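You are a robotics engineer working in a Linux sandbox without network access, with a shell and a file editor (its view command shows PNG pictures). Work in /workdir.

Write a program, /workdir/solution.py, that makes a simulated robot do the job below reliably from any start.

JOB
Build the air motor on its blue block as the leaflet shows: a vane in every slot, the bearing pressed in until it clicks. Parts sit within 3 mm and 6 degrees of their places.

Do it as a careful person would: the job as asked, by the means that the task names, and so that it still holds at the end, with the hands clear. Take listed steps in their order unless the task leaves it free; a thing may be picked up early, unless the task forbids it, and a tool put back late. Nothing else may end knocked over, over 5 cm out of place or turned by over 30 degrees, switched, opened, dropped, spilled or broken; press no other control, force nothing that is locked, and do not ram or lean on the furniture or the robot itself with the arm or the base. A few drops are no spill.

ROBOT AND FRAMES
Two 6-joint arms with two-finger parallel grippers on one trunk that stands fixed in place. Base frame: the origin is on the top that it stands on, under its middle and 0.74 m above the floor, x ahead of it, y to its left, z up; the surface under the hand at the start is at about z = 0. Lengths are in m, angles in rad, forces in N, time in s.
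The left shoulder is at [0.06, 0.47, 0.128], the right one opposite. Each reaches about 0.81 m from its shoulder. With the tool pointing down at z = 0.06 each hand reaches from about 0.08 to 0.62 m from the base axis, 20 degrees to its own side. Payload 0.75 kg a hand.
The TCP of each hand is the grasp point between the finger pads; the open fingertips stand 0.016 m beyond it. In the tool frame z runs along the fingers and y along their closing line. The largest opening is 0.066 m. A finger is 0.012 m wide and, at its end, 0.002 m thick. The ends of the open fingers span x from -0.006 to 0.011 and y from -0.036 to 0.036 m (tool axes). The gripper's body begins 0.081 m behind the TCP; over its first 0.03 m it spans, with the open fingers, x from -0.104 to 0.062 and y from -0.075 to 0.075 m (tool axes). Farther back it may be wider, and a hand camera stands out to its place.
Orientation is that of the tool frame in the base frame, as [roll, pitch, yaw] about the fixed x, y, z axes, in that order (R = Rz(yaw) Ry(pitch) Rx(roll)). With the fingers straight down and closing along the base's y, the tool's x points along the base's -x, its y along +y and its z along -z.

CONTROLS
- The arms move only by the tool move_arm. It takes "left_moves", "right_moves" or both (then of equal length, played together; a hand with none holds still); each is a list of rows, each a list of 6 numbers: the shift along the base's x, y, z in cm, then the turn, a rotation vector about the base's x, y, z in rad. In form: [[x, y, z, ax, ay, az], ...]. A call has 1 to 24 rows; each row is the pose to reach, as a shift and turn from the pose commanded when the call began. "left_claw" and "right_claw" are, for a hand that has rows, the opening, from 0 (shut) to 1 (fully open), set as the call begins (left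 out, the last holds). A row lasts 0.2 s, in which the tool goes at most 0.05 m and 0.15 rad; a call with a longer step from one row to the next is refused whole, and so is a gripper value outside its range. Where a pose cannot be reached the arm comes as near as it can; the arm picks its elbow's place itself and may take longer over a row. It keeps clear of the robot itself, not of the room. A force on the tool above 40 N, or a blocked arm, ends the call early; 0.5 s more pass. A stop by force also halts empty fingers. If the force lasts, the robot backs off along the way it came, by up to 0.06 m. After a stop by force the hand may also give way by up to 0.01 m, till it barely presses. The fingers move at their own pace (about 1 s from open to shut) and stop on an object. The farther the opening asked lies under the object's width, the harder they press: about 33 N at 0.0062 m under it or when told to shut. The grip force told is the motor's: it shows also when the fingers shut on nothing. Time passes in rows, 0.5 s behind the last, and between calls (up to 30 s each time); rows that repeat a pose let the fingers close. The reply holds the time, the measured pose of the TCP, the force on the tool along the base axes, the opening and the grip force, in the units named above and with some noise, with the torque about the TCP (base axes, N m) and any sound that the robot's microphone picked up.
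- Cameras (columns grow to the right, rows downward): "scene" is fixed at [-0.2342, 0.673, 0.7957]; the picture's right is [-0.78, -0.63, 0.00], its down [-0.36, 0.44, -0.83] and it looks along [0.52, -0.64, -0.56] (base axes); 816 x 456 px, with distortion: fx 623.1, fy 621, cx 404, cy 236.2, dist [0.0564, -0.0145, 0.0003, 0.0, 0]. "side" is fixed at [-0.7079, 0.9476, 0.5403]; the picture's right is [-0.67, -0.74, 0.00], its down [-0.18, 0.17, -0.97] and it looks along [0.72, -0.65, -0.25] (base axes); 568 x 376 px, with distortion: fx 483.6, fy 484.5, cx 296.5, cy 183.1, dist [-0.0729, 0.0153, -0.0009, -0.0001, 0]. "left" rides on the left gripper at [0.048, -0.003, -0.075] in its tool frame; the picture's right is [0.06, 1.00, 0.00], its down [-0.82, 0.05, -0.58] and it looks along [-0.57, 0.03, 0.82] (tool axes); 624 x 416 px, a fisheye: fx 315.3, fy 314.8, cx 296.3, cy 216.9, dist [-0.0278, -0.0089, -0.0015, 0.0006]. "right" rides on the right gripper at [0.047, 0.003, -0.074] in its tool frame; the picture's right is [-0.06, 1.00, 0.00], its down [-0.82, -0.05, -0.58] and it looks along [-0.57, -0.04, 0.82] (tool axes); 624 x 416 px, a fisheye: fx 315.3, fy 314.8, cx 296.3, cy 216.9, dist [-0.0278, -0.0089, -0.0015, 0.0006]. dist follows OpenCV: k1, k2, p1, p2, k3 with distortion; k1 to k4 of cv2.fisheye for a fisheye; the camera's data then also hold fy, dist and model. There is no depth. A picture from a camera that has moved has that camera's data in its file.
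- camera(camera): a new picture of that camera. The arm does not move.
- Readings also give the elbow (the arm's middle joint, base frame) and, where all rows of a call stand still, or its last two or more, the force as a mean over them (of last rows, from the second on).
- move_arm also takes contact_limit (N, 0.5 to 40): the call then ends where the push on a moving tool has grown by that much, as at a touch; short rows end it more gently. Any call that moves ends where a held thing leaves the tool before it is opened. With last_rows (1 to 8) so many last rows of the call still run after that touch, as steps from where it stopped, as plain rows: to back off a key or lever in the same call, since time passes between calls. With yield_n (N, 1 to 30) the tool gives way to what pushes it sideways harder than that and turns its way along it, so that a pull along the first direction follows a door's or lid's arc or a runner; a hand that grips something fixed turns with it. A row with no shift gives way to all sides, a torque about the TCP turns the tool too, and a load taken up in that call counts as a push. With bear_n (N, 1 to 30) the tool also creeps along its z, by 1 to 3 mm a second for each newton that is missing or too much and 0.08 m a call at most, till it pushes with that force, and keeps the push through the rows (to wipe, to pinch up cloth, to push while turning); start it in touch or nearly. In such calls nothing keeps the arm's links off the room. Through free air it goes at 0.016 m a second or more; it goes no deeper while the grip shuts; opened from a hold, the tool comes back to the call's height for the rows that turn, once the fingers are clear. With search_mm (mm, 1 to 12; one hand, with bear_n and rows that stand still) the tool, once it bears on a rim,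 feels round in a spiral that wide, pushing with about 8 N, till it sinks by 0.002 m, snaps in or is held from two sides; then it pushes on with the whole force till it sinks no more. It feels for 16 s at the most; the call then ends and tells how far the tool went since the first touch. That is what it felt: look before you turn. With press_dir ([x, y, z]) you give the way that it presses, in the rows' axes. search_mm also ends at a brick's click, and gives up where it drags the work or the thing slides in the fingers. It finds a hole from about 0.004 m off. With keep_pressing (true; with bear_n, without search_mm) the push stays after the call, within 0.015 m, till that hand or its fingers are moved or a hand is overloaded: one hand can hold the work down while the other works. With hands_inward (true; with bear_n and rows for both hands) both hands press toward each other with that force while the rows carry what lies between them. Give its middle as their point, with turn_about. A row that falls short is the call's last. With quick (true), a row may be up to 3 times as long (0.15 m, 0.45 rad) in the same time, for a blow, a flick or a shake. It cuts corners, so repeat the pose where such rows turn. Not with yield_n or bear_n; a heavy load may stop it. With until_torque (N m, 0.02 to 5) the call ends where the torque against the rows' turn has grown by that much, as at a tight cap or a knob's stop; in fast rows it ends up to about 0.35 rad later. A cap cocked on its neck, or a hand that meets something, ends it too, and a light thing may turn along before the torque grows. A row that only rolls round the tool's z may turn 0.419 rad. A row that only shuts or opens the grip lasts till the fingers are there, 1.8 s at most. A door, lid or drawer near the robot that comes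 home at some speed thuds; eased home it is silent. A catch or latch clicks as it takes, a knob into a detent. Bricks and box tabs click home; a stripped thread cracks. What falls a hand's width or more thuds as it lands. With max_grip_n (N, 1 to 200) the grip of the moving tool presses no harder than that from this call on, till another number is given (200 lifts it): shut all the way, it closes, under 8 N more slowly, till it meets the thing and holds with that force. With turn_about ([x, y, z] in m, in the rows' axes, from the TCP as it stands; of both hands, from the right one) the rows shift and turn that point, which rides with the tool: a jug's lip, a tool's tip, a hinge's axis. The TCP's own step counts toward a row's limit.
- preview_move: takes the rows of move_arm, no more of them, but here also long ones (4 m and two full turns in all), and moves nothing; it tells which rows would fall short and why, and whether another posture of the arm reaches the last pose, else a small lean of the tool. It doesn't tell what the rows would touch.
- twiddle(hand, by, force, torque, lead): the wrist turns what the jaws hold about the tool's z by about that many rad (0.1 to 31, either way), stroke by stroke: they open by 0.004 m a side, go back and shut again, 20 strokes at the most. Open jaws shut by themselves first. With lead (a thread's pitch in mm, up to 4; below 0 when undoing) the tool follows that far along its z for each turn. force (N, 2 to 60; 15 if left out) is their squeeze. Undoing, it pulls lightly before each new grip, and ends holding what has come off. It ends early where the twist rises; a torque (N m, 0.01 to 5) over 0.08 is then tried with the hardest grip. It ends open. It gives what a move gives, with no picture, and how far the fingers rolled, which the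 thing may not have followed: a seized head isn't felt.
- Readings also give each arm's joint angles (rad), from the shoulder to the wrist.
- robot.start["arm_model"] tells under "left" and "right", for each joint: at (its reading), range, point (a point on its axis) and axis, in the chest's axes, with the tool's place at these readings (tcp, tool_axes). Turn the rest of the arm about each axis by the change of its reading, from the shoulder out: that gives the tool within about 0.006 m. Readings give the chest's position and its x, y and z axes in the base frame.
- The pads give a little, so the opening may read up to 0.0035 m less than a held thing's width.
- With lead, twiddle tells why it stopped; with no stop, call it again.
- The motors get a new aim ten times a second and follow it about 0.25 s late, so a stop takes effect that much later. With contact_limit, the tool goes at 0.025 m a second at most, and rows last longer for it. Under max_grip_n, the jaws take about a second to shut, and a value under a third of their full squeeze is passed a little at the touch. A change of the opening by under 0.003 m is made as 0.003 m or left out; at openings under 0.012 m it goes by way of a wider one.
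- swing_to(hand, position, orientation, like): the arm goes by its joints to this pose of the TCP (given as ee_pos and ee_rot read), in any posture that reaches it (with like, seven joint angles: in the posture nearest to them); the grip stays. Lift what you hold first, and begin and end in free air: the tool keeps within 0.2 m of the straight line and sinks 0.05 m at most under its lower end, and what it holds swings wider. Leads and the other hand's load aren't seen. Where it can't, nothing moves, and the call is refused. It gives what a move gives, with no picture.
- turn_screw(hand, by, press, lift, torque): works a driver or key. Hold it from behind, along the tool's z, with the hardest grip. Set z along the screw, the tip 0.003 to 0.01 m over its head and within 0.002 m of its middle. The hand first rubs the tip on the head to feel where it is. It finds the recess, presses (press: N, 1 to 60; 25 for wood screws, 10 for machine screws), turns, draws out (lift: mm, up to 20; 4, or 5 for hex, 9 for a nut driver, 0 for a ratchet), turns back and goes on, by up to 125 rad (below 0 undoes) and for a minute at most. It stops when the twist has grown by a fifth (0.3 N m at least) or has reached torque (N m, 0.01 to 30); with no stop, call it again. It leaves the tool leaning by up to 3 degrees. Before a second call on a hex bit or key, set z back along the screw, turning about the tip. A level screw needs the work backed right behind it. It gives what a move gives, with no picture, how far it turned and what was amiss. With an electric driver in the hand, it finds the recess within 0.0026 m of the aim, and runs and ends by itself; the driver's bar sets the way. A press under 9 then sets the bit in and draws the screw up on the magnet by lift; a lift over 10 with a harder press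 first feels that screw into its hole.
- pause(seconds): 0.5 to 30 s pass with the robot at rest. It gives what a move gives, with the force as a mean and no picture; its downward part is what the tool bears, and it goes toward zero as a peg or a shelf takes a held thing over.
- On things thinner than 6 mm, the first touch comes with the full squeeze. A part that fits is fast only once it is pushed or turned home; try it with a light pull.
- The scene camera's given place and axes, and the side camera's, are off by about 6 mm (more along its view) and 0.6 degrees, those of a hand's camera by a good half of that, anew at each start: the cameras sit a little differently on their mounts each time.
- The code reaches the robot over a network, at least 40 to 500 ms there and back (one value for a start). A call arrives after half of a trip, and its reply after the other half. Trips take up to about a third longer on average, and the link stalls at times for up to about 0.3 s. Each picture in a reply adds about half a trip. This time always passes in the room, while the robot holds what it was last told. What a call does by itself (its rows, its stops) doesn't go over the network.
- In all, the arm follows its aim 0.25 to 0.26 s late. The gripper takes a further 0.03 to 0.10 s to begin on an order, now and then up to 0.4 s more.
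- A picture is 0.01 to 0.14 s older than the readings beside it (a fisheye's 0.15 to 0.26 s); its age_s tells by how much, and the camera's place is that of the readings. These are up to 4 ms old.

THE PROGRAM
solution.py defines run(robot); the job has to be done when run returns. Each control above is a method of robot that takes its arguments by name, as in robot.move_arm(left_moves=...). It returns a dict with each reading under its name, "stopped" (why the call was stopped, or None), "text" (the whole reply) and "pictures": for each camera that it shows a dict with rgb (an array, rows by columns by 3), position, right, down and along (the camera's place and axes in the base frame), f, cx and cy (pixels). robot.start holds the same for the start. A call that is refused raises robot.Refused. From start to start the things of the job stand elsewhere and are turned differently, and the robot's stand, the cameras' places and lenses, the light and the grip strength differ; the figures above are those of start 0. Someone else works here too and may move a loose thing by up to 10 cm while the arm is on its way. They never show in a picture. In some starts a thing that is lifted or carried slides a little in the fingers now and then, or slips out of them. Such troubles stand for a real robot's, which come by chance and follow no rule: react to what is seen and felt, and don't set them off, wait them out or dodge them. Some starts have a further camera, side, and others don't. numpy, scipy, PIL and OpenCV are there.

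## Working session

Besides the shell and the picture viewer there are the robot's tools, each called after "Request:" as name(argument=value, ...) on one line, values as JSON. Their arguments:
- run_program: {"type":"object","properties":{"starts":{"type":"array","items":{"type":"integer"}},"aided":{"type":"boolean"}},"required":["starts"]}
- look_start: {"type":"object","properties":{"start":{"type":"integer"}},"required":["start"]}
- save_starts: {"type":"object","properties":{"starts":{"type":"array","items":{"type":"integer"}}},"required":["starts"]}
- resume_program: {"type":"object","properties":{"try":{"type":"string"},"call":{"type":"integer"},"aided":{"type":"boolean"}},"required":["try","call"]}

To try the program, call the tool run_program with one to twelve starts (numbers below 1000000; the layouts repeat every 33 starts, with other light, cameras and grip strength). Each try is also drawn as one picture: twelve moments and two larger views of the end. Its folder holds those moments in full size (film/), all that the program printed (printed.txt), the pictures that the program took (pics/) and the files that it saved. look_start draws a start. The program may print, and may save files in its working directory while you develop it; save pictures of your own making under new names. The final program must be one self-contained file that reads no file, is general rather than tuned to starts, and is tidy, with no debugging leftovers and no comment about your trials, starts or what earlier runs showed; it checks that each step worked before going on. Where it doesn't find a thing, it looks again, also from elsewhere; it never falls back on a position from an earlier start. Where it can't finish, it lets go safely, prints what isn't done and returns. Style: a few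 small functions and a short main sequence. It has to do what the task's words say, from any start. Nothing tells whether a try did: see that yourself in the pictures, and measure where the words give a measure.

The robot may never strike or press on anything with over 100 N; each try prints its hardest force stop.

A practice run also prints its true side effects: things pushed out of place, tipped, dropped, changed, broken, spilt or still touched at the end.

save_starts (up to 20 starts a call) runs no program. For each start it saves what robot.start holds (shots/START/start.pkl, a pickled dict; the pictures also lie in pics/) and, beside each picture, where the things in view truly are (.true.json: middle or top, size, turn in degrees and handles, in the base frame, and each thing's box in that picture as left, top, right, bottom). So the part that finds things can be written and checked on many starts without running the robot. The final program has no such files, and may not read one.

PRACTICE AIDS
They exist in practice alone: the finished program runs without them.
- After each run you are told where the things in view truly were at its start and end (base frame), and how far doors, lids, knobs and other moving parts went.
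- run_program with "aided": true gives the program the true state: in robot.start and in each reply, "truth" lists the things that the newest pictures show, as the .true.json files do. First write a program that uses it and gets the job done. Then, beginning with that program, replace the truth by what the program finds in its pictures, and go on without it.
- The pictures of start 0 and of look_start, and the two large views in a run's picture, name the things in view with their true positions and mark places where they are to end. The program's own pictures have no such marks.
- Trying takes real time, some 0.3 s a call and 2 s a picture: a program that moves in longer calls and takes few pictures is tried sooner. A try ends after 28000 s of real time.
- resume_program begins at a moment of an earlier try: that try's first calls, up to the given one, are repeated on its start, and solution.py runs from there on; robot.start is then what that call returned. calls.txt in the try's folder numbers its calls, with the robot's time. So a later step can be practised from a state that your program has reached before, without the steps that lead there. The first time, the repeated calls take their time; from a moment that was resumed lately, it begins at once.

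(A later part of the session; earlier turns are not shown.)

```bash
cd /workdir && cat src/a_geometry.py src/d_arm.py
```

```text
"""Builds the air motor on its blue block: cylinder and pin, rotor, six vanes, front plate, bearing."""
import re
from contextlib import suppress
from functools import partial
from itertools import product
from operator import itemgetter

import cv2
import numpy as np
from scipy.linalg import block_diag
from scipy.spatial.transform import Rotation

MM = 1e-3
TURN = 2 * np.pi
first = itemgetter(0)


class Trouble(Exception):
    """A step could not be finished."""


class Slid(Trouble):
    """The held part has moved far in the fingers."""


# ---------------------------------------------------------------- poses

def pose(shift=(0, 0, 0), turn=(0, 0, 0)):
    """Homogeneous matrix from a shift and a rotation vector."""
    T = np.eye(4)
    T[:3, :3] = cv2.Rodrigues(np.array(turn, float))[0]
    T[:3, 3] = shift
    return T


def flat(x, y, yaw, z=0.0):
    return pose((x, y, z), (0, 0, yaw))


def up(height):
    return pose((0, 0, height))


def spin(yaw):
    return pose(turn=(0, 0, yaw))


def inverse(T):
    U = np.eye(4)
    U[:3, :3] = T[:3, :3].T
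    U[:3, 3] = -T[:3, 3] @ T[:3, :3]
    return U


def apply(T, points):
    return np.asarray(points, float) @ T[:3, :3].T + T[:3, 3]


def turn_of(T):
    return Rotation.from_matrix(T[:3, :3]).as_rotvec()


def yaw_of(T):
    return np.arctan2(T[1, 0] - T[0, 1], T[0, 0] + T[1, 1])


def tilt_of(T):
    return np.arccos(np.clip(T[2, 2], -1, 1))


def bearing_of(vector):
    return np.arctan2(vector[1], vector[0])


def wrap(angle, period=TURN):
    return (angle + period / 2) % period - period / 2


def pointing_down(yaw, lean=0.0):
    """Tool orientation whose camera looks towards yaw; the fingers lean that way by lean."""
    return spin(yaw) @ pose(turn=(0, np.pi - lean, 0))


# ---------------------------------------------------------------- arm geometry

UPPER_ARM, FOREARM, HAND = np.array([0.06, 0, 0.3]), 0.3, 0.2
LOWEST = np.array([-3.0, -1.75, 0.25, -2.9, 0.2, -2.95])
HIGHEST = np.array([3.0, 1.19, 3.0, 2.9, 2.14, 2.95])


def tool_at(shoulder, q):
    """TCP pose for the six joint angles."""
    upper = pose(shoulder, (0, 0, q[0])) @ pose(turn=(0, q[1], 0))
    wrist = upper @ pose(UPPER_ARM, (0, q[2], 0)) @ pose((0, 0, FOREARM), (0, 0, q[3])) @ pose(turn=(0, q[4], 0))
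    return wrist @ pose((0, 0, HAND), (0, 0, q[5]))


def joints_for(shoulder, T):
    """Joint angles (elbow up) for a TCP pose; NaN where it is out of reach."""
    w = T[:3, 3] - HAND * T[:3, 2] - shoulder
    d, upper = np.linalg.norm(w), np.linalg.norm(UPPER_ARM)
    if not 0.02 < d < upper + FOREARM:
        return np.full(6, np.nan)
    waist, slope = bearing_of(w), np.arctan2(np.hypot(w[0], w[1]), w[2])
    lift = slope - np.arccos((upper ** 2 + d * d - FOREARM ** 2) / (2 * upper * d)) - np.arctan2(*UPPER_ARM[::2])
    fore = slope + np.arccos((FOREARM ** 2 + d * d - upper ** 2) / (2 * FOREARM * d))
    M = (spin(waist) @ pose(turn=(0, fore, 0))).T @ T
    return np.array([waist, lift, fore - lift, bearing_of(M[:, 2]), tilt_of(M), np.arctan2(M[2, 1], -M[2, 0])])


# ---------------------------------------------------------------- the arms

WIDE, NEAR, FINE = (30, 20, 12, 8, 4, 2.5, 2.5), (10, 6, 4, 2.5, 2.5), (5, 3, 2.5)
OPEN = 0.066
FRICTION, LAG = np.array([[3, 15, 10, 3, 5, 5], [0, -2, 14, 0, 0, 0]]) * 1e-3
STIFFNESS = np.array([45, 230, 230, 20, 45, 10])
GENTLY = np.array([0.3, 0.7, 0.7, 0.3, 0.7, 0.3])
CRUISING, LEVELS = 0.2, np.arange(0.05, 0.36, 0.03)
BODY = np.array([[(-24, -80, -120), (28, 80, -76)], [(-115, -22, -170), (0, 22, -76)], [(-40, -40, -240), (40, 40, -76)],
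                 [(30, -30, -150), (67, 30, -62)]]) * MM


def gap_to_hand(points, shut, opened, load):
    """The least distance of points in the tool frame from a load's boxes and the gripper, which moves between two openings."""
    points = np.column_stack([points[:, 0], np.abs(points[:, 1]), points[:, 2]])
    rise = np.clip(0.016 - points[:, 2:], 0, 0.08)
    finger = ([-0.0014, shut / 2, -0.076] + rise * [-0.36, 0, 0], [0.0086, opened / 2 + 0.002, 0.016] + rise * [0.19, 0.45, 0])
    return min(np.linalg.norm(points - np.clip(points, *box), axis=1).min(initial=0.05) for box in (finger, *BODY, *load))


def rows_between(a, b):
    """How many rows it takes from one posture to another at an easy pace."""
    poses = [tool_at(np.zeros(3), q) for q in np.linspace(a, b, 5)]
    steps = [inverse(T) @ U for T, U in zip(poses, poses[1:])]
    return 1 + int(4 * max(max(np.linalg.norm(step[:3, 3]) / 0.036, np.linalg.norm(turn_of(step)) / 0.13) for step in steps))


def path_through(*corners):
    """Postures a row apart."""
    return [q for a, b in zip(corners, corners[1:]) for q in np.linspace(a, b, 2 + rows_between(a, b))]


class Arm:
    """One arm with its camera. It learns how the true hand differs from the readings and from the commands."""

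    def __init__(self, robot, side, bench):
        self.robot, self.side, self.bench, self.reply = robot, side, bench, robot.start
        self.shoulder = np.add(robot.start['chest position'], robot.start['arm_model'][side]['point'][1])
        self.command = self.reading
        self.mount = inverse(self.reading) @ Picture(robot.start['pictures'][side]).eye
        self.errors, self.slack = np.zeros(14), np.zeros(6)
        self.aim, self.lag, self.way, self.parked = self.joints, LAG, np.zeros(6), False

    @property
    def reading(self):
        T = pose(self.reply[self.side + '_ee_pos'])
        T[:3, :3] = Rotation.from_euler('xyz', self.reply[self.side + '_ee_rot']).as_matrix()
        return T

    @property
    def joints(self):
        return joints_for(self.shoulder, self.reading)

    @property
    def opening(self):
        return self.reply[self.side + '_gripper_width']

    @property
    def push(self):
        return self.reply[self.side + '_ft_force'][2]

    @property
    def pose(self):
        return self.hand_at(self.joints + self.slack, self.errors)

    def hand_at(self, q, errors):
        """True hand pose for joint readings; errors are six joint offsets, two sags and the camera's seat."""
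        sag = [0, errors[6] * np.sin(q[1] + 0.2), errors[7] * np.sin(q[1] + q[2]), 0, 0, 0]
        return tool_at(self.shoulder, q + errors[:6] + sag)

    def readings_for(self, T):
        q = joints_for(self.shoulder, T)
        return q - self.errors[:6] - [0, self.errors[6] * np.sin(q[1] + 0.2), self.errors[7] * np.sin(q[1] + q[2]), 0, 0, 0]

    def eye_at(self, hand, errors):
        return hand @ self.mount @ pose(errors[8:11], errors[11:14])

    # seeing

    def picture(self, fingers_hidden=True):
        picture = Picture(self.robot.camera(camera=self.side)['pictures'][self.side])
        picture.eye = self.eye_at(self.pose, self.errors)
        for sign in (1, -1) if fingers_hidden else ():
            corners = finger_edges(self.opening, sign) + np.outer([2, 2, 1, 0, 0, 0], [0, sign, 0])
            rim = np.vstack([line(a, b, ANY, 8) for a, b in zip(corners, corners[1:])])[:, :3]
            picture.cover(apply(inverse(picture.eye) @ self.pose, rim))
        return picture

    def frames(self, things, errors, slack, shifts):
        """The things in the camera's frame, for a guess at all that is unknown."""
        world = {self: self.hand_at(self.joints + slack, errors)}
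        for thing, shift in zip(things, np.reshape(shifts, (-1, 6))):
            base = np.eye(4) if thing.parent is None else world[thing.parent] if thing.parent in world else thing.parent.pose
            world[thing] = base @ thing.shifted(shift)
        camera = inverse(self.eye_at(world[self], errors))
        return [camera @ world[thing] for thing in things]

    def fit(self, picture, things, reaches):
        cov = block_diag(np.eye(6) * 0.002 ** 2, *[thing.cov for thing in things])
        x, cov, counts = adjust(picture, things, lambda x: self.frames(things, self.errors, self.slack + x[:6], x[6:]), cov, reaches)
        for thing, count in zip(things, counts):
            thing.seen, thing.fitting = count
            thing.found = thing.fitting >= max(0.45 * thing.seen - 4, 4 * thing.held) and np.sum(counts, 0)[1] >= 20
        return x, cov

    def look(self, picture, things, reaches=FINE):
        """Measures the things (parents first) and the hand's own slack in one picture, if the lowest and topmost fit."""
        x, cov = self.fit(picture, things, reaches)
        standing = [thing for thing in things if not thing.held]
        if standing and not (standing[0].found and standing[-1].found):
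            return False
        self.slack = self.slack + x[:6]
        picture.eye = self.eye_at(self.pose, self.errors)
        for k, thing in enumerate(things):
            own = slice(6 + 6 * k, 12 + 6 * k)
            thing.at, thing.cov = thing.shifted(x[own]), cov[own, own]
        return True

    # moving

    def send(self, poses, **options):
        """Plays poses as rows; tells whether they ran to their end."""
        rows = [[*(100 * (T[:3, 3] - self.command[:3, 3])), *turn_of(T @ inverse(self.command))] for T in poses]
        try:
            self.reply = self.robot.move_arm(**{self.side + '_moves': np.array(rows).tolist()}, **options)
        except self.robot.Refused as refusal:
            raise Trouble(f'a move was refused: {refusal}')
        self.command = poses[-1]
        if self.reply['stopped'] or 'bear_n' in options:
            self.take_up()
        return not self.reply['stopped']

    def take_up(self):
        """Reckons the command anew from the readings."""
        self.aim = self.joints + self.slack
        self.command = tool_at(self.shoulder, self.aim + self.way * FRICTION - self.lag)

    def give(self, q):
        """How far each joint gives for a newton from below."""
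        heights = np.array([tool_at(self.shoulder, q + turn)[2, 3] for turn in 1e-4 * np.eye(6)])
        return (heights - tool_at(self.shoulder, q)[2, 3]) / 1e-4 / STIFFNESS

    def follow(self, waypoints, load=0, **options):
        """Goes through joint readings; each joint is commanded ahead by as much as friction and a load hold it back."""
        if np.isnan(waypoints).any():
            raise Trouble('a place is out of reach')
        poses, q, rest = [], joints_for(self.shoulder, self.command), self.aim
        for self.aim in waypoints:
            turning = np.abs(self.aim - rest) > 0.002
            self.way, rest = np.where(turning, np.sign(self.aim - rest), self.way), np.where(turning, self.aim, rest)
            goal = np.clip(self.aim + self.way * FRICTION - self.lag - load * self.give(self.aim), LOWEST, HIGHEST)
            n = rows_between(q, goal)
            poses += [tool_at(self.shoulder, q + (goal - q) * k / n) for k in range(1, n + 1)]
            q = goal
        return all(self.send(poses[k:k + 24], **options) for k in range(0, len(poses), 24))

    def learn(self, gain=1.0):
        """Takes what the joints have fallen short of their aim as the lag to expect."""
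        short = np.clip(self.lag + gain * (self.joints + self.slack - self.aim), -0.07, 0.07) - self.lag
        self.aim, self.lag = self.aim + short, self.lag + short

    def grip(self, opening):
        self.send([self.command] * 2, **{self.side + '_claw': float(np.clip(opening / OPEN, 0, 1))})

    def holds(self, part):
        return max(part.width - 0.003, 0.0009) < self.opening < part.width + 0.002

    def rise(self, height):
        self.learn(GENTLY)
        self.follow([self.over(self.pose, step) for step in np.linspace(0, height, 2 + int(height / 0.007))[1:]])

    def over(self, T, height):
        """Joint readings for a pose raised straight up, or from the shoulder where the arm would be too stretched."""
        q = self.readings_for(up(height) @ T)
        return q if q[2] > 0.7 else self.above(self.readings_for(T), T[2, 3] + height)

    def above(self, q, height):
        """The same posture, raised from the shoulder till the TCP is at least that high."""
        for _ in range(3):
            tcp = self.hand_at(q, self.errors)[:3, 3]
            q = q - [0, max(height - tcp[2], 0) / max(np.linalg.norm(tcp - self.shoulder), 0.2), 0, 0, 0, 0]
        return q

    def way_down(self, T, height):
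        """Joint readings that end at T with every joint last turning its usual way, so that friction repeats."""
        way = [self.over(T, height * share) for share in (1, 1, 1, 0.9, 0.6, 0.3, 0)]
        return np.array(way) - np.outer([0, 1, 0.4, 0, 0, 0, 0], [0.009, 0, 0, 0.01, 0, 0.012])

    def clearance(self, q, obstacles, openings=(0, OPEN), load=()):
        """The least distance of the hand and forearm from the obstacles, the table and the arm's own base."""
        hand = self.hand_at(q, self.errors)
        points = np.vstack([apply(inverse(hand), obstacles), apply(inverse(tool_at(self.shoulder, q)), TRUNK)])
        points = points[np.all(np.abs(points + [0.02, 0, 0.07]) < [0.14, 0.13, 0.2], 1)]
        elbow = apply(pose(self.shoulder, (0, 0, q[0])) @ pose(turn=(0, q[1], 0)), UPPER_ARM)
        forearm = apply(hand, [0, 0, -HAND]) - elbow
        along = np.clip((obstacles - elbow) @ forearm / FOREARM ** 2, 0, 1)
        lowest = hand[2, 3] + np.min(BODY * hand[2, :3], axis=1).sum(1).min()
        beside = np.linalg.norm(elbow + along[:, None] * forearm - obstacles, axis=1).min() - 0.04
        rails = apply(hand, [(0, 0.075, -0.09), (0, -0.075, -0.09)]) - self.shoulder
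        own_base = np.maximum(np.hypot(rails[:, 0], rails[:, 1]) - 0.13, rails[:, 2] - 0.025).min()
        return min(gap_to_hand(points, *openings, load), lowest, beside, own_base)

    def lifted(self, path, room):
        """A path at cruising height, but higher or lower where that gives more room; with its cost in front."""
        grid = [[self.above(q, height) for height in LEVELS] for q in path]
        costs = np.maximum(4 - 100 * np.array([list(map(room, column)) for column in grid]), 0) ** 3
        costs[[0, -1]] = np.cumsum(costs[[0, -1]], 1)
        ways = [(0, [])] * len(LEVELS)
        for column, extra in zip(grid, costs + np.maximum(LEVELS - CRUISING, 60 * (CRUISING - LEVELS))):
            best = [min(ways[max(k - 1, 0):k + 2], key=first) for k in range(len(ways))]
            ways = [(cost + more, way + [q]) for (cost, way), more, q in zip(best, extra, column)]
        return min(ways, key=first)

    def route(self, goal):
        """A way to a posture that keeps clear, swung round at full reach or with the hand drawn in."""
        load = [apply(inverse(self.pose), part.points) for part in self.bench.carried if part.parent is self]
        room = partial(self.clearance, obstacles=self.bench.obstacles(), load=[(points.min(0), points.max(0)) for points in load])
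        direct = [self.above(q, CRUISING) for q in path_through(self.above(self.aim, CRUISING), self.above(goal, CRUISING))]
        if min(map(room, direct)) > 0.035:
            return direct
        drawn_in = [np.array([q[0], -0.35, 1.95, 0, 1.55, q[5]]) for q in (self.aim, goal)]
        return min([self.lifted(path_through(self.aim, *corners, goal), room) for corners in ([], drawn_in)], key=first)[1]

    def travel(self, T):
        """Goes over everything and comes down to T; the other arm makes way."""
        for other in self.bench.arms:
            if other is not self:
                other.park()
        way = self.way_down(T, 0.025)
        if np.isnan(way).any():
            raise Trouble('a place is out of reach')
        near = np.linalg.norm(self.pose[:2, 3] - T[:2, 3]) < 0.02 and np.abs(way[0] - self.aim)[3:].max() < 0.3
        self.slack, self.lag, self.parked = np.zeros(6), LAG, False
        if not self.follow([*([] if near else self.route(way[0])), *way]):
            raise Trouble('the arm met something on its way')
        self.take_up()

    def park(self):
        if not self.parked:
            goal = np.array([0.45 * np.sign(self.shoulder[1]), -0.5, 1.7, 0, 1.9, 0])
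            self.parked = self.follow([*self.route(goal), goal])

    def approach(self, T):
        self.follow(self.way_down(T, 0.018))

    def straight(self, T, step=0.004, **options):
        """Moves in a straight line from where the hand is aimed to T."""
        start = self.hand_at(self.aim, self.errors)
        shift, turn = T[:3, 3] - start[:3, 3], turn_of(inverse(start) @ T)
        n = 1 + int(max(np.linalg.norm(shift) / step, np.linalg.norm(turn) / (8 * step)))
        return self.follow([self.readings_for(pose(shift * s) @ start @ pose(turn=turn * s))
                            for s in np.arange(1, n + 1) / n], **options)
```

```bash
cd /workdir && cat src/e_finding.py
```

```text
# ---------------------------------------------------------------- finding things

TABLE = np.array([(-0.2, -0.62), (0.68, 0.4)])
OUTLOOKS = ((0.22, -0.46), (0.37, -0.47), (0.48, -0.33), (0.28, -0.3), (0.11, -0.31), (0.07, -0.18), (0.3, -0.14), (0.14, -0.08),
            (0.11, 0.31), (0.26, 0.29), (0.36, 0.18), (0.3, 0.05), (0.14, 0.17), (-0.06, 0.09))
VIEWS = ((0.17, 0, 0), (0.13, 0, 0.4), (0.12, 0.8, 0), (0.12, -0.8, 0), (0.1, 0.3, -0.2), (0.1, -0.3, 0.2))


def search(picture, thing, area, count=3):
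    """The best places (score, pose) for a thing's pattern in an area of the table."""
    pattern, step = np.vstack(thing.pattern), thing.step
    rim = int(np.linalg.norm(pattern[:, :2], axis=1).max() / step) + 2
    xs, ys = [np.arange(low - rim * step, high + rim * step, step) for low, high in np.transpose(area)]
    kinds, kind_of = np.unique(pattern[:, [2, 6, 7, 8]], axis=0, return_inverse=True)
    falls = []
    for z, *colour in kinds:
        uv = picture.pixels(apply(inverse(picture.eye), np.stack(np.meshgrid(xs, ys, z, indexing='ij'), -1)[:, :, 0]))
        plan = cv2.GaussianBlur(picture.sample(np.log(picture.rgb + 12) @ np.float32(colour), uv), (0, 0), 0.8)
        fall = -np.array(np.gradient(plan)) * cv2.erode(picture.sample(picture.mask, uv), np.ones((5, 5)))
        falls.append(fall / (np.hypot(*fall) + 0.025))
    best = np.full((len(xs) - 2 * rim, len(ys) - 2 * rim), -1.0)
    best_turn = np.zeros(best.shape)
    for turn in thing.turns:
        score = np.zeros(best.shape, np.float32)
        for (x, y, _, tx, ty, *_), kind in zip(placed(spin(turn), pattern).tolist(), kind_of.ravel()):
            i, j = rim + round(x / step), rim + round(y / step)
            fall = falls[kind][:, i:i + best.shape[0], j:j + best.shape[1]]
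            score += ty * fall[0] - tx * fall[1]
        best_turn[score > best] = turn
        best = np.maximum(best, score)
    places = []
    for _ in range(count):
        i, j = np.unravel_index(np.argmax(best), best.shape)
        places.append((best[i, j] / len(pattern), flat(xs[i + rim], ys[j + rim], best_turn[i, j])))
        cv2.circle(best, (int(j), int(i)), int(0.03 / step), -1, -1)
    return places


def around(point, reach):
    return np.clip(point[:2] + np.array([[-reach], [reach]]), *TABLE)


def turn_anew(picture, thing):
    """Turns a thing so that its mark, if it has one, lies where a spot stands out most from an even surround."""
    if thing.mark:
        middle, radius, step = thing.mark
        turns, rings = np.arange(0, TURN - 1e-6, step), np.vstack([arc(middle, radius * k, ANY, 12) for k in (0.4, 0.9, 1.5)])
        uv = picture.pixels(np.array([apply(inverse(picture.eye) @ thing.pose @ spin(turn), rings[:, :3]) for turn in turns]))
        colours = np.log(picture.sample(picture.rgb, uv) + 12)
        unlike = np.abs(colours - np.median(colours[:, 24:], 1, keepdims=True)).sum(-1)
        score = unlike[:, :24].mean(1) - 2 * unlike[:, 24:].mean(1) + 9 * picture.sample(picture.mask, uv).min(1)
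        LASTSCORE[:] = [turns, score]  #D
        thing.at = thing.at @ spin(turns[np.argmax(score)])
        thing.cov = thing.cov + np.diag([0, 0, 0, 0, 0, 0.02 ** 2])


def reachable(arm, T):
    q = arm.readings_for(T)
    return bool(np.all((q > LOWEST + [0.08, 0.08, 0.65, 0.08, 0.08, 0.08]) & (q < HIGHEST - 0.05)))


def look_at(arm, point, distance, yaw=0.0, lean=0.0):
    """Points the hand at a place from a distance, past what it holds, leaning outwards or standing off as far as it must."""
    outward, obstacles = bearing_of(point - arm.shoulder), arm.bench.obstacles()
    past = np.array([0.04, 0.12 * np.sign(arm.shoulder[1]), -0.06]) * len(arm.bench.carried)
    for further in (0, 0.04, 0.09, 0.15):
        for more in np.arange(0, 1.05 - lean, 0.1):
            T = pose(point) @ spin(outward) @ pose(turn=(0, -more, 0)) @ pointing_down(yaw, lean) @ pose(past) @ up(-distance - further)
            if reachable(arm, T) and reachable(arm, up(0.025) @ T) and T[2, 3] > 0.12 \
                    and arm.clearance(arm.readings_for(T), obstacles) > 0.035:
                arm.travel(T)
                return True
    return False


def snapshot(*objects):
    return [(item, dict(vars(item))) for item in objects]


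def recall(states):
    for item, state in states:
        vars(item).update(state)


def best_guess(arm, picture, things, guesses, least, reaches):
    """Fits the things from each guess at the held or else the lowest one's pose; keeps the best fit if it beats a least share."""
    thing, before = things[-1 if things[-1].held else 0], snapshot(arm, picture, *things)
    fits = [(least, before)]
    for at in guesses:
        if max(share for share, _ in fits) < 0.9:
            recall(before)
            thing.at = at
            thing.doubt(1 if thing.held else 2)
            arm.look(picture, things, reaches)
            turn_anew(picture, thing)
            arm.look(picture, things, NEAR)
            fits.append((thing.share, snapshot(arm, picture, *things)))
    if len(fits) > 1 and (least < 0.9 or not thing.held): print(' guesses', thing.name, [round(f[0], 2) for f in fits])  #D
    best = max(fits, key=first)[1]
    recall(best)
    return best is not before


def facing(thing, at, yaw):
    """A pose or, for a thing that looks alike from both ends, its half turn if that is nearer to a yaw."""
    return at @ spin(np.pi * (thing.turns[-1] < np.pi and abs(wrap(yaw_of(at) - yaw)) > np.pi / 2))


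def clear_view(arm):
    """A new picture, masked where the hand holds something."""
    picture = arm.picture()
    for part in arm.bench.carried:
        picture.blank(part.points)
    return picture


def spot(arm, thing, reach):
    """Seeks a loose thing in a new picture, within reach of where it was."""
    picture, yaw = clear_view(arm), yaw_of(thing.at)
    guesses = [guess for score, at in search(picture, thing, around(thing.at[:3, 3], reach)) if score > 0.25
               for guess in (facing(thing, at, yaw), flat(*at[:2, 3], yaw))]
    before = thing.at  #D
    found = best_guess(arm, picture, arm.bench.stack if thing is arm.bench.block else [thing], guesses, 0.6, NEAR)
    print(' spot', thing.name, found, thing.seen, thing.fitting, (thing.at - before)[:2, 3] * 1e3, off_truth(thing))  #D
    return found


def locate(bench, thing):
    """Finds a loose thing anew: from close by, from further off if it is not there, and at last on the whole table."""
    for distance, reach, yaw in ((0.1, 0.04, 0), (0.22, 0.13, 0), (0.2, 0.13, 1)) if thing.known else ():
        arm = bench.nearest(thing.pose[:3, 3])
        if look_at(arm, apply(thing.pose, [0, 0, 0.03]), distance, yaw) and spot(arm, thing, reach):
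            if reach < 0.1 or look_at(arm, apply(thing.pose, [0, 0, 0.03]), 0.1) and spot(arm, thing, 0.02):
                return
    survey(bench, [thing])


def outlook(bench, point, yaw):
    arm = bench.nearest(point)
    return [(point, clear_view(arm))] if look_at(arm, point, 0.28, yaw, -0.15) else []


def seek(bench, thing, views, yaw):
    """Checks the likeliest places in the views from close by."""
    places, tried = [], []
    for point, picture in views:
        for other in bench.things:
            if other.known and other.parent is None:
                picture.blank(other.points)
        places += search(picture, thing, around(point, 0.27))
    print('seek', thing.name, [(int(s * 100), near_truth(thing, at)) for s, at in sorted(places, key=lambda place: -place[0])[:5]])  #D
    for _, at in sorted(places, key=lambda place: -place[0]):
        if len(tried) < 4 and all(np.linalg.norm((at - other)[:2, 3]) > 0.02 for other in tried):
            tried.append(at)
            arm = bench.nearest(at[:3, 3])
            if look_at(arm, apply(at, [0, 0, 0.03]), 0.1) and spot(arm, thing.put(None, facing(thing, at, yaw), LYING), 0.025):
                return
    thing.put(None, None, LYING)


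def survey(bench, things):
    """Looks over the whole table for the things, and once more with the hands turned."""
    before, yaws = snapshot(*things), [yaw_of(thing.pose) if thing.known else 0 for thing in things]
    for thing in things:
        thing.put(None, None, LYING)
    for yaw in (0, 0.9):
        views = [view for x, y in OUTLOOKS for view in outlook(bench, np.array([x, y, 0]), yaw)]
        checkpoint('views%d' % DEV['calls'], dict(bench=bench, views=small(views)))  #D
        for thing, former in zip(things, yaws):
            if not thing.known:
                seek(bench, thing, views, former)
            if not thing.known and thing.fallen:
                seek(bench, thing.fallen, views, former)
                thing.put(thing.fallen, LAID, np.zeros(6))
        if all(thing.known for thing in things):
            return
    lost = [(thing, state) for thing, state in before if not thing.known]
    recall(lost)
    raise Trouble('the ' + ' and the '.join(thing.name for thing, _ in lost) + ' cannot be found')


def calibrate(arm, block):
    """Learns the arm's joint offsets and its camera's seat from several views of the block and of the fingers."""
    fingers = Thing('fingers', lambda eye: fingers_outline(arm.opening)).put(arm, np.eye(4), np.zeros(6))
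    cov = np.diag(np.array([20, 4, 15, 30, 30, 60, 2, 8, 3, 3, 6, 6, 6, 6, 20, 20, 0.1, 1, 1, 100]) ** 2 * 1e-6)
    arm.errors, good = np.zeros(14), 0
    for view in VIEWS:
        if not look_at(arm, apply(block.pose, [0, 0, 0.034]), *view):
            continue
        picture = arm.picture(False)
        if not good:
            block.at = search(picture, block, around(block.pose[:3, 3], 0.12))[0][1]
        x, after, counts = adjust(
            picture, [block, fingers],
            lambda x: arm.frames([block, fingers], arm.errors + x[:14], x[20:], np.append(x[14:20], np.zeros(6))),
            block_diag(cov, np.eye(6) * 0.0012 ** 2), WIDE)
        print('calibrate', counts, np.round((arm.errors + x[:14]) * 1e3).astype(int))  #D
        if counts[0][1] > max(60, 0.55 * counts[0][0]):
            arm.errors, block.at, cov, good = arm.errors + x[:14], block.shifted(x[14:20]), after[:20, :20], good + 1
            picture.eye = arm.eye_at(arm.hand_at(arm.joints + x[20:], arm.errors), arm.errors)
            turn_anew(picture, block)
    return block.put(None, block.at, LYING).at if good > 3 else None


def agree(arms, places):
    """Turns each arm's zero about its shoulder so that both find the block at the same place."""
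    swings = [[*np.cross([0, 0, 1], at[:3, 3] - arm.shoulder)[:2], 0.3] for arm, at in zip(arms, places)]
    apart = [*(places[1] - places[0])[:2, 3], 0.3 * wrap(yaw_of(inverse(places[0]) @ places[1]), np.pi), 0, 0]
    turns = np.linalg.lstsq(np.vstack([np.transpose(swings) * [1, -1], 0.1 * np.eye(2)]), apart, rcond=None)[0]
    for arm, turn in zip(arms, turns):
        arm.errors[0] += turn


def overview(bench):
    """Finds the leaflet and the block roughly with the scene camera, before and after the arms make way."""
    for _ in range(2):
        scene = Picture(bench.robot.camera(camera='scene')['pictures']['scene'])
        for thing in (bench.leaflet, bench.block):
            thing.put(None, search(scene, thing, TABLE)[0][1], LYING)
            print('overview', thing.name, off_truth(thing))  #D
        for arm in bench.arms:
            arm.park()


def get_bearings(bench):
    """Calibrates both arms on the block."""
    block, rough = bench.block, bench.block.pose
    arms = sorted(bench.arms, key=lambda arm: -np.linalg.norm(arm.shoulder - rough[:3, 3]))
    places = [calibrate(arm, block) for arm in arms]
    if any(at is None for at in places):
        survey(bench, [block])
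        raise Trouble('the block cannot be measured')
    agree(arms, places)
    block.mark = None
    locate(bench, block)
    bench.leaflet.at = pose(np.clip((block.pose - rough)[:3, 3], -0.03, 0.03)) @ bench.leaflet.at
    print('leaflet', off_truth(bench.leaflet))  #D


def find_parts(bench):
    survey(bench, [thing for thing in bench.loose if not thing.known])
```

```bash
cd /workdir && sed -n 1,270p src/f_steps.py
```

```text
# ---------------------------------------------------------------- planning

SIXTH = TURN / 6
SLOTS, ALL_ROUND = np.arange(6) * SIXTH, np.arange(24) * TURN / 24


def strain(arm, T, obstacles, openings=(0, OPEN)):
    """How awkward it is to work at a hand pose and above it; infinite without reach or room."""
    postures = np.array([arm.readings_for(up(height) @ T) for height in (0, 0.035, 0.07)])
    play = np.minimum(postures - LOWEST, HIGHEST - postures)
    if not np.all(play > 0.04):
        return np.inf
    room = min(arm.clearance(q, obstacles, openings) for q in postures[::2])
    headroom = arm.clearance(arm.above(postures[1], CRUISING), obstacles)
    stretch, twist, lean = np.maximum(1.3 - postures[:, 2], 0), postures[0, [3, 5]], np.pi - tilt_of(T)
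    cost = np.mean(0.6 / play) + 2 * stretch @ stretch + 0.05 * twist @ twist + 1.25 * lean ** 2
    return np.inf if room < 0.001 else cost + 0.002 / room + 0.002 / max(headroom, 0.001)


def seat_strain(arm, part, seat, grip, obstacles):
    """The strain of setting a part on a seat; a seat or pin hole off the motor's axis is best looked at from outside."""
    outward, T = (seat @ (PIN_HOME if part.mark else np.eye(4)) - arm.bench.block.pose)[:2, 3], seat @ grip
    return strain(arm, T, obstacles, (part.width, part.width + 0.012)) - 50 * outward @ T[:2, 0]


def stood_up(T, angle):
    """The pose of a rotor that lay at T and is raised by an angle, with its short end just over the table."""
    T = T @ up(0.034) @ pose(turn=(0, -angle, 0)) @ up(-0.034)
    return up(0.001 - apply(T, [(0.02, 0, 0.0123), (0.005, 0, 0)])[:, 2].min()) @ T


def ways(bench, part, seats, yaws=ALL_ROUND):
    """The ways (cost, arm, grip, seat's number) to move a part to one of the seats."""
    obstacles, starts, leans = bench.obstacles(part), [part.pose], np.arange(0.15 if 0 < part.width < 0.005 else -0.3, 0.91, 0.15)
    if part.lying:
        starts, leans, yaws = [stood_up(part.pose, k * np.pi / 4) for k in range(3)], np.arange(-1.1, 1.11, 0.1), (0, np.pi)
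    for arm, lean, yaw in product(bench.arms, leans, yaws):
        grip = up(part.hold + 0.003 * abs(lean)) @ pointing_down(yaw, lean) @ inverse(TIPS)
        cost = max(strain(arm, start @ grip, obstacles, (part.width, part.opening)) for start in starts)
        for k, seat in enumerate(seats if cost < np.inf else []):
            yield cost + seat_strain(arm, part, seat, grip, obstacles), arm, grip, k


def plan(bench, part, seats, yaws=ALL_ROUND):
    """The arm and the grip with which a part is moved most easily."""
    cost, *way = min(ways(bench, part, seats, yaws), key=first, default=[np.inf])
    if cost == np.inf:
        raise Trouble(f'the {part.name} is out of reach')
    print('plan', part.name, way[0].side, round(cost, 2), 'lean', round(np.pi - tilt_of(way[1]), 2), way[0].readings_for(part.pose @ way[1]), way[0].readings_for(seats[way[2]] @ way[1]))  #D
    return way[:2]


# ---------------------------------------------------------------- keeping things in sight

SLIDES = ((0, 0), (0.006, 0), (0.012, 0), (0, 0.15), (0, -0.15), (0, 0.33), (0, -0.33))


def miss(now, wanted):
    """Sideways and upward distance, tilt and turn between two poses of a thing."""
    d = inverse(wanted) @ now
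    return np.array([*d[:3, 3], tilt_of(d), yaw_of(d)])


def slid(part, turns=(0,)):
    """The poses that a held part may have slid, swung or turned to."""
    return [part.shifted([0, 0, 0, 0, swing, 0]) @ flat(0, 0, turn, -slide) for slide, swing in SLIDES for turn in turns]


def look_around(arm, picture, things):
    """Measures things that may stand a little off their place."""
    base, former, fits = things[0], things[0].at, []
    for thing in things:
        thing.doubt(3 if thing is base else 0 if thing.found or thing.held else 1)
    for x, y in product(range(-15, 16, 5), repeat=2):
        base.at = flat(x * MM, y * MM, 0) @ former
        arm.fit(picture, things, WIDE[2:])
        fits.append((sum(thing.fitting for thing in things) - np.hypot(x, y), base.at))
    base.at = max(fits, key=first)[1]
    return arm.look(picture, things, WIDE[2:])


def track(arm, things):
    """Measures things that are about where they were; allows for more if they do not fit."""
    picture = arm.picture()
    for part in arm.bench.carried:
        if not arm.holds(part):
            raise Trouble(f'the {part.name} has slipped from the fingers')
    standing = [thing for thing in things if not thing.held]
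    for thing in standing:
        thing.doubt(0.2)
    if not (arm.look(picture, things, NEAR) or look_around(arm, picture, things)):
        print('lost sight', [(t.name, t.seen, t.fitting) for t in things])  #D
        raise Trouble('the ' + ' and the '.join(thing.name for thing in standing if not thing.found) + ' cannot be seen')
    return picture


def measure_held(arm, things, turns=(0,)):
    """Measures how the last of the things sits in the fingers."""
    part, picture = things[-1], track(arm, things)
    if part.mark:
        turn_anew(picture, part)
        arm.look(picture, things, NEAR)
    best_guess(arm, picture, things, slid(part, turns), part.share + 0.08, WIDE[1:])
    if not part.found:
        raise Trouble(f'the {part.name} cannot be seen in the fingers')


def check_held(arm, picture, things):
    """Makes sure that the last of the things still sits in the fingers as it was measured."""
    part, seat, before = things[-1], things[-1].at, snapshot(arm, *things)
    best_guess(arm, picture, things, slid(part), part.share + 0.3, WIDE[1:])
    steady = part.found and np.all(np.abs(miss(part.at, seat)) < [0.0005, 0.0005, 0.0005, 0.02, 0.02])
    recall(before)
    if not steady:
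        raise Slid(f'the {part.name} has slid in the fingers')


def side_views(arm, T, thing):
    """Hand poses at the height and turn of T from which the camera sees a thing's top past the fingers, the easier first."""
    top, eye = apply(thing.pose, [0, 0, thing.height]), arm.eye_at(T, arm.errors)[:3, 3]
    rays = [T[:3, :3] @ [-0.21, side, 1] for side in (0.4, -0.4)]
    views = [pose(top - eye - ray * (top - eye)[2] / ray[2]) @ T for ray in rays]
    strains = [strain(arm, view, arm.bench.obstacles()) for view in views]
    return [views[k] for k in np.argsort(strains) if strains[k] < np.inf] or [T]


# ---------------------------------------------------------------- handling

PIN_HOME = pose((0, 0.0247, 0.0153))
NUDGES = np.array([(0, 0), (0, 0), (0.7, 0), (-0.7, 0), (0, 0.6), (0, -0.6), (1.4, 0), (-1.4, 0)])


def settle(arm, things, wanted, point, tolerance):
    """Looks and comes down anew till the hand is at wanted(); the tolerance holds for a frame that rides with it."""
    for k in range(8):
        picture = track(arm, things)
        if things[-1].held:
            check_held(arm, picture, things)
        off = miss(arm.pose @ point(), wanted() @ point())
        print(' settle', things[-1].name, np.round(off * 1e3, 1), [(t.seen, t.fitting) for t in things])  #D
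        if np.all(np.abs(off) < np.array(tolerance) * MM * (1 + 0.05 * k ** 2 + 0.1 * k)):
            return
        arm.learn(1 if k < 2 else 0.6)
        arm.approach(wanted())
    raise Trouble('the hand does not settle')


def reach_for(arm, part, grip):
    """Brings the open fingers down round a part."""
    things = [thing for thing in (part.parent, None if part.lying else part) if thing]
    things = arm.bench.stack if part in arm.bench.stack else things
    clear = part.height - apply(grip, TIPS[:3, 3])[2] + 0.01
    arm.grip(part.opening)
    arm.travel(up(clear + 0.012) @ part.pose @ grip)
    settle(arm, things, lambda: up(clear) @ part.pose @ grip, lambda: inverse(grip) @ up(part.hold), (1, 1, 3, 20, 20))
    for height in (0.006, 0):
        arm.learn(GENTLY)
        arm.straight(up(height) @ part.pose @ grip)
    track(arm, things)
    print(' round', miss(arm.pose @ inverse(grip) @ up(part.hold), part.pose @ up(part.hold)) * 1e3, [(t.seen, t.fitting) for t in things])  #D


def grasp(arm, part, grip):
    reach_for(arm, part, grip)
    arm.grip(0)
    print(' width', arm.opening, arm.reply[arm.side + '_grip_force'])  #D
    if not arm.holds(part):
        raise Trouble(f'the fingers missed the {part.name}')


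def take_hold(bench, part, goal):
    """Grips a part of the motor so that it can be moved to the goal; returns the arm and the grip."""
    arm, grip = plan(bench, part, [goal])
    grasp(arm, part, grip)
    return arm, inverse(part.pose) @ arm.pose


def stand_up(arm, part):
    """Raises a lying rotor by its shaft while the table bears its other end."""
    start = part.pose
    for angles in np.linspace(0, np.pi / 2, 20).reshape(4, 5):
        arm.learn(GENTLY)
        arm.follow([arm.readings_for(stood_up(start, angle) @ inverse(part.at)) for angle in angles])
        print(' stand', miss(part.pose, stood_up(start, angles[-1])) * 1e3, arm.reply[arm.side + '_ft_force'], arm.opening, held_truth(part))  #D


def pick(arm, part, grip):
    """Lifts a part out; the closing fingers draw it to their middle."""
    grasp(arm, part, grip)
    lying, off = part.lying, inverse(TIPS) @ inverse(arm.pose) @ part.pose @ grip @ TIPS
    seat = TIPS @ pose(off[:3, 3] * [1, 0, 1], turn_of(off) * [0, 1, part.name != 'vane' and not lying]) @ inverse(grip @ TIPS)
    part.put(arm, seat, SLIDING * [0.5, 0.5, 0.2, 0.5, 0.3, 0.5])
    if lying:
        stand_up(arm, part)
    arm.rise(0.075 if part in arm.bench.stack else 0.04)
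    arm.bench.stack = [thing for thing in arm.bench.stack if thing is not part]
    measure_held(arm, [part], SLOTS / 6 if lying else (0,))
    print(' held', part.seen, part.fitting, miss(part.at, seat) * 1e3, held_truth(part))  #D


def peek(arm, part, place):
    """From beside the motor, measures how the part sits in the fingers; for a part with a pin hole, also how the pin leans."""
    bench = arm.bench
    if part is bench.cylinder:
        bench.pin.put(bench.block, bench.pin.at, STANDING)
    for view in side_views(arm, place @ inverse(part.at), bench.pin if part.mark else bench.stack[-1])[:2 if part.mark else 1]:
        arm.travel(view)
        part.doubt(0.2)
        before = part.at  #D
        measure_held(arm, bench.stack + [part])
        print(' peek', part.name, part.seen, part.fitting, miss(part.at, before) * 1e3, held_truth(part), (bench.pin.seen, bench.pin.fitting, apply(bench.pin.at, [0, 0, .068]) * 1e3) if part.mark else '')  #D
    part.put(arm, part.at, np.zeros(6))


def lower(arm, things, place, stops):
    """Lowers the last of the things from stop to stop, taking aim at each, till it is held up or swings; tells its height."""
    part, free = things[-1], arm.push
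    for height in stops:
        arm.learn(GENTLY)
        arm.straight(place(height) @ inverse(part.at), 0.002)
        track(arm, things)
        short = miss(part.pose, place(height))[2]
        print(' lower', part.name, round(height * 1e3, 1), np.round(miss(part.pose, place(height)) * 1e3, 1), np.round(arm.push - free, 1), [(t.seen, t.fitting) for t in things], held_truth(part))  #D
        if not part.found or arm.push - free > 6 and short > 0.001:
            break
    return height + short


def insert(arm, part, parent, home, stops, tolerance):
    """Takes aim at the first stop and lowers the part through the others; draws back and aims anew where it sticks."""
    bench, stops = arm.bench, np.array(stops) * MM
    stack_top = max(thing.pose[2, 3] + thing.height for thing in bench.stack)
    things = [thing for thing in bench.stack if not (part.mark and thing is bench.pin)] + [part]

    def place(height):
        shift = np.append(nudge @ arm.pose[:2, :2].T * MM, height)
        if part.mark:
            top = apply(bench.pin.at, [0, 0, bench.pin.height])
            share = np.clip((home[2, 3] + height - top[2] + 0.027) / 0.02, 0, 1)
            shift += share * bench.block.pose[:3, :3] @ ((top - PIN_HOME[:3, 3]) * [1, 1, 0])
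        return pose(shift) @ parent.pose @ home

    for nudge in NUDGES:
        peek(arm, part, place(max(stops[0] + 0.02, stack_top + 0.02 - (parent.pose @ home)[2, 3])))
        arm.travel(place(stops[0] + 0.01) @ inverse(part.at))
        with suppress(Slid):
            settle(arm, things, lambda: place(stops[0]) @ inverse(part.at), lambda: part.at, tolerance)
            if lower(arm, things, place, stops[1:]) < max(stops[-1], 0) + tolerance[2] * MM:
                return
        print(' AGAIN')  #D
        arm.rise(stops[0] + 0.015 - miss(part.pose, place(0))[2])
    raise Trouble(f'the {part.name} does not go in')


def push_home(arm, things, goal, most):
    """Pushes the hand straight down till it stalls at goal(), with up to most newtons; tells the height it got to."""
    lag, load, height = arm.lag, 0, (arm.pose - goal())[2, 3]
    for _ in range(28):
        arm.learn(0.6)
        arm.straight(up(height - 0.0012) @ goal(), 0.002, load=load)
        track(arm, things)
        before, height = height, (arm.pose - goal())[2, 3]
        print(' push', load, (apply(arm.pose, TIPS[:3, 3]) - apply(goal(), TIPS[:3, 3])) * 1e3, turn_of(arm.pose @ inverse(goal())) * 1e3, arm.reply[arm.side + '_ft_force'], np.round((arm.lag - lag) * 1e3), [m for m in in_motor() if 'pin' in m])  #D
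        load += 2.5 * (before - height < 0.0007)
        if load > most or height < -0.003 or height < 0.001 and before - height < 0.0006 and load > 7:
            break
    arm.lag = lag
    for _ in range(2):
        arm.straight(up(height) @ goal())
        track(arm, things)
```

```bash
cd /workdir && sed -n 271,530p src/f_steps.py
```

```text
        arm.learn(0.6)
        print(' eased', (apply(arm.pose, TIPS[:3, 3]) - apply(goal(), TIPS[:3, 3])) * 1e3, turn_of(arm.pose @ inverse(goal())) * 1e3, arm.reply[arm.side + '_ft_force'], [m for m in in_motor() if 'pin' in m])  #D
    return height


def let_go(arm, part):
    arm.grip(part.width + 0.012)
    arm.rise(0.045)
    arm.grip(OPEN)


def install(bench, part, parent, homes, stops, tolerance, yaws=ALL_ROUND):
    """Moves a part to the handiest of its homes on the parent; returns the arm and the grip that still hold it."""
    locate(bench, bench.block if part.held else part.base)
    seats = [up(max(stops[-1], 0) * MM) @ parent.pose @ home for home in homes]
    if not part.held:
        arm, grip = plan(bench, part, seats, yaws)
        pick(arm, part, grip)
    arm, obstacles = part.parent, bench.obstacles()
    home = homes[np.argmin([seat_strain(arm, part, seat, inverse(part.at), obstacles) for seat in seats])]
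    insert(arm, part, parent, home, stops, tolerance)
    grip = inverse(part.at)
    part.put(parent, home, LYING * [0.6, 0.6, 5, 1, 1, 1])
    return arm, grip


def confirm(arm, part, proud=0.002):
    """Lets go of a part and checks from two sides that it has stayed where it was set."""
    let_go(arm, part)
    home, part.at = part.at, part.at @ up(proud / 2)
    part.cov[2, 2] += min(proud, 0.003) ** 2
    if part not in arm.bench.stack:
        arm.bench.stack.append(part)
    track(arm, arm.bench.stack)
    arm.travel(side_views(arm, arm.pose, part)[0])
    track(arm, arm.bench.stack)
    print(' placed', part.name, miss(part.at, home) * 1e3, [(t.seen, t.fitting) for t in arm.bench.stack], in_motor())  #D
    if np.any(np.abs(miss(part.at, home)) > [0.0025, 0.0025, max(proud, 0.002), 0.09, 0.09]):
        raise Trouble(f'the {part.name} does not sit in its place')
    if proud <= 0.002:
        part.at = up(home[2, 3] - part.at[2, 3]) @ part.at


def set_down(arm, part):
    """Puts a part on the freest spot of the table."""
    obstacles = arm.bench.obstacles()
    spots = [flat(x, y, yaw) for x in np.arange(0.12, 0.45, 0.04) for y in np.arange(-0.36, 0.37, 0.04) for yaw in ALL_ROUND[::4]]
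    spot = min(spots, key=lambda at: strain(arm, at @ inverse(part.at), obstacles)
               + 0.5 / np.linalg.norm(obstacles[:, :2] - at[:2, 3], axis=1).min())
    arm.travel(up(0.02) @ spot @ inverse(part.at))
    arm.straight(up(-0.002) @ spot @ inverse(part.at), 0.002, contact_limit=5)
    part.put(None, spot, LYING)
    let_go(arm, part)


# ---------------------------------------------------------------- the rotor's slots

def turn_rotor(bench, angle):
    """Turns the rotor by its shaft through about the angle, to where the pin stands between two slots."""
    rotor = bench.rotor
    angle -= wrap(yaw_of(rotor.at) + angle, SIXTH)
    arm, grip = take_hold(bench, rotor, rotor.pose @ spin(angle))
    arm.learn(GENTLY)
    arm.follow([arm.readings_for(rotor.pose @ spin(turn) @ grip) for turn in np.linspace(0, angle, 9)])
    print(' turned', round(angle, 2), miss(arm.pose @ inverse(grip), rotor.pose @ spin(angle)) * 1e3, arm.reply[arm.side + '_ft_force'])  #D
    rotor.put(bench.block, rotor.at @ spin(angle), LYING * [0.6, 0.6, 5, 1, 1, 4])
    let_go(arm, rotor)
    track(arm, bench.stack)
    print(' rotor yaw', round(np.degrees(wrap(yaw_of(rotor.at), SIXTH)), 1), in_motor())  #D


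def vane_ends(arm):
    """View by view, how far from the rotor's axis the brown of a vane reaches in each slot; zero if there is none."""
    rotor, radii = arm.bench.rotor, np.arange(0.014, 0.026, 0.0004)
    for yaw in (None, 0.9, -0.9):
        if yaw is None or look_at(arm, apply(rotor.pose, [0, 0, 0.056]), 0.09, yaw):
            picture = track(arm, arm.bench.stack)
            lines = [apply(inverse(picture.eye) @ rotor.pose @ flat(0, 0, slot, 0.0545), np.outer(radii, [1, 0, 0])) for slot in SLOTS]
            brown = picture.sample(picture.rgb, picture.pixels(np.array(lines))) @ [1, -1.2, 0]
            print(' ends', np.max(radii * (brown > max(9, 0.5 * brown.max())), 1) * 1e3 - 5.5, brown.max().round(), in_motor()[-1])  #D
            yield np.max(radii * (brown > max(9, 0.5 * brown.max())), 1)


def bring_slot_round(bench, vane, homes):
    """Turns the rotor till one of the free homes is about as handy for the vane as any."""
    for _ in range(3):
        seats = [up(0.032) @ bench.rotor.pose @ home for home in VANE_HOMES]
        costs = np.full(len(seats), np.inf)
        for cost, _, _, k in ways(bench, vane, seats, (0, np.pi)):
            costs[k] = min(costs[k], cost)
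        print(' slot costs', costs, homes)  #D
        if not costs[homes].min() > costs.min() + 2.5:
            return
        turn_rotor(bench, SIXTH * np.sign(min(wrap((np.argmin(costs) // 2 - np.array(homes) // 2) * SIXTH), key=abs)))


# ---------------------------------------------------------------- the steps of the leaflet

VANE_HOMES = [spin(slot) @ flat(0.0137, 0, half, 0.011) for slot in SLOTS for half in (0, np.pi)]


def set_pin(bench):
    """Starts the pin in its tight hole, as far as the grip on it allows; one that stands askew is taken anew."""
    pin, block = bench.pin, bench.block
    if pin.parent is block:
        arm, grip = take_hold(bench, pin, pin.pose)
    else:
        arm, grip = install(bench, pin, block, [PIN_HOME @ spin(yaw) for yaw in ALL_ROUND[::2]], (20, 12.4), (0.5, 0.5, 2.8, 20, 100))
    home = PIN_HOME @ spin(yaw_of(pin.at))
    height = push_home(arm, [block], lambda: block.pose @ home @ grip, 10)
    if height > 0.013:
        pin.put(arm, inverse(grip), SLIDING)
        raise Trouble('the pin does not enter its hole')
    pin.put(block, up(max(height, 0)) @ home, STANDING)
    confirm(arm, pin, 0)


def set_cylinder(bench):
    top = (bench.pin.at[2, 3] + bench.pin.height - 0.031) / MM
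    stops = (top + 5.5, top, top - 4.5, top - 10, 34, 26, 18, 9, 2, -3)
    arm, _ = install(bench, bench.cylinder, bench.block, [up(0.031)], stops, (0.4, 0.4, 2, 15, 10))
    bench.pin.put(bench.block, up(bench.pin.at[2, 3] - PIN_HOME[2, 3]) @ PIN_HOME, STANDING / 4)
    confirm(arm, bench.cylinder)


def press_pin(bench):
    """Pushes the pin to the bottom of its hole with the shut fingertips, now that the cylinder guides it."""
    pin = bench.pin
    pin.width, pin.hold, pin.opening = 0, pin.height + 0.004, 0
    locate(bench, bench.block)
    arm, grip = plan(bench, pin, [pin.pose])
    lowest = TIPS[:3, 3] + [np.clip(0.001 - 0.015 * grip[2, 0], -0.0045, 0.0045), 0, 0.004]
    grip = pose([0, 0, pin.height] - apply(grip, lowest)) @ grip
    reach_for(arm, pin, grip)
    height = push_home(arm, [bench.block, bench.cylinder], lambda: bench.block.pose @ PIN_HOME @ grip, 30)
    arm.rise(0.045)
    arm.grip(OPEN)
    print(' pressed pin', height, in_motor())  #D
    if abs(height) > 0.0025:
        raise Trouble('the pin does not go home')
    pin.put(bench.block, PIN_HOME, STANDING / 4)


def set_rotor(bench):
    rotor = bench.rotor
    homes = [flat(0, 0, yaw, 0.0203) for yaw in (ALL_ROUND if rotor.lying or rotor.held else SLOTS)]
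    arm, _ = install(bench, rotor, bench.block, homes, (60, 49, 40, 28, 16, 9, 2, -3), (1, 1, 6, 20, 20))
    confirm(arm, rotor)


def square_rotor(bench):
    """Turns the rotor so that the pin stands between two slots."""
    if abs(wrap(yaw_of(bench.rotor.at), SIXTH)) > 0.06:
        locate(bench, bench.block)
        turn_rotor(bench, 0)


def set_vane(bench):
    vane = next(vane for vane in bench.vanes if vane.parent is not bench.rotor)
    taken = [other.at for other in bench.vanes if other.parent is bench.rotor]
    free = [k for k, home in enumerate(VANE_HOMES) if all(np.linalg.norm((at - home)[:2, 3]) > 0.008 for at in taken)]
    if not vane.held:
        bring_slot_round(bench, vane, free)
    arm, _ = install(bench, vane, bench.rotor, [VANE_HOMES[k] for k in free], (49, 41, 32), (0.7, 0.45, 3, 20, 20), (0, np.pi))
    let_go(arm, vane)
    if not any(ends[round(bearing_of(vane.at[:3, 3]) / SIXTH)] for ends in vane_ends(arm)):
        vane.put(None, None, LYING)
        raise Trouble('a vane has missed its slot')


def check_vanes(bench):
    """Looks for a vane in every slot; one that has crept far out is turned to where the wall pushes it back."""
    locate(bench, bench.block)
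    views = np.array(list(vane_ends(bench.nearest(bench.block.pose[:3, 3]))))
    if not views.any(0).all():
        raise Trouble('a slot is empty')
    ends, yaw = np.where(views > 0, views, 1).min(0), yaw_of(bench.rotor.at)
    to_pin = wrap(np.pi / 2 - yaw - SLOTS[np.argmax(ends)])
    for _ in range(int(abs(to_pin) / SIXTH) if ends.max() > 0.0225 else 0):
        turn_rotor(bench, np.sign(to_pin) * SIXTH)
    square_rotor(bench)


def set_plate(bench):
    stops = (32, 23, 16, 11, 7, 3, -3)
    arm, _ = install(bench, bench.plate, bench.block, [up(0.0753)], stops, (0.7, 0.7, 2.5, 15, 10))
    confirm(arm, bench.plate)


def set_bearing(bench):
    homes = [flat(0, 0, yaw, 0.085) for yaw in ALL_ROUND[::2]]
    arm, _ = install(bench, bench.bearing, bench.block, homes, (22, 13, 7, 3), (0.6, 0.6, 3, 20, 100))
    confirm(arm, bench.bearing, 0.006)


def press_bearing(bench):
    """Presses the bearing down with the fingertips astride the shaft, harder each time, till it snaps in."""
    rotor = bench.rotor
    rotor.hold, rotor.opening = 0.081, 0.019
    locate(bench, bench.block)
    arm, grip = plan(bench, rotor, [rotor.pose])
    reach_for(arm, rotor, grip)
    for force in (6, 12, 18, 24, 30):
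        arm.send([arm.command] * 10, bear_n=force, press_dir=[0, 0, -1])
        print(' press', force, miss(arm.pose @ inverse(grip), rotor.pose) * 1e3, arm.reply[arm.side + '_ft_force'], arm.reply.get('heard'))  #D
        if re.search('snap|click', str(arm.reply.get('heard'))):
            return let_go(arm, rotor)
    raise Trouble('the bearing does not click')


# ---------------------------------------------------------------- the job

STEPS = (overview, get_bearings, find_parts, set_pin, set_cylinder, press_pin, set_rotor, square_rotor, *[set_vane] * 6,
         check_vanes, set_plate, set_bearing, press_bearing)


def back_off(bench):
    """After a mishap, lifts the hands clear; what has slipped out is to be sought below the hand."""
    for part in bench.carried:
        if not part.parent.holds(part):
            part.put(None, flat(*part.pose[:2, 3], 0), LYING)
    for arm in bench.arms:
        if not bench.carried:
            arm.grip(arm.opening + 0.012)
        if arm.pose[2, 3] < 0.15:
            with suppress(Trouble):
                arm.rise(0.07)
        if not bench.carried:
            arm.grip(OPEN)


def attempt(bench, step):
    for tries_left in (3, 2, 1, 0):
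        try:
            return step(bench)
        except Trouble as trouble:  #D
            print('TROUBLE', step.__name__, trouble); film(bench)  #D
            back_off(bench)  #D
            if not tries_left or DEV.get('fragile'): raise  #D
        except Trouble:
            back_off(bench)
            if not tries_left:
                raise


def run(robot):
    bench = Bench(robot)
    for done, step in enumerate(STEPS):
        try:
            attempt(bench, step)
        except Trouble as trouble:
            print(f'Stopped, as {trouble}. Not done:', ', '.join(step.__name__.replace('_', ' ') for step in STEPS[done:]))
            break
    for part in bench.carried:
        with suppress(Trouble):
            set_down(part.parent, part)
    for arm in bench.arms:
        arm.park()
```

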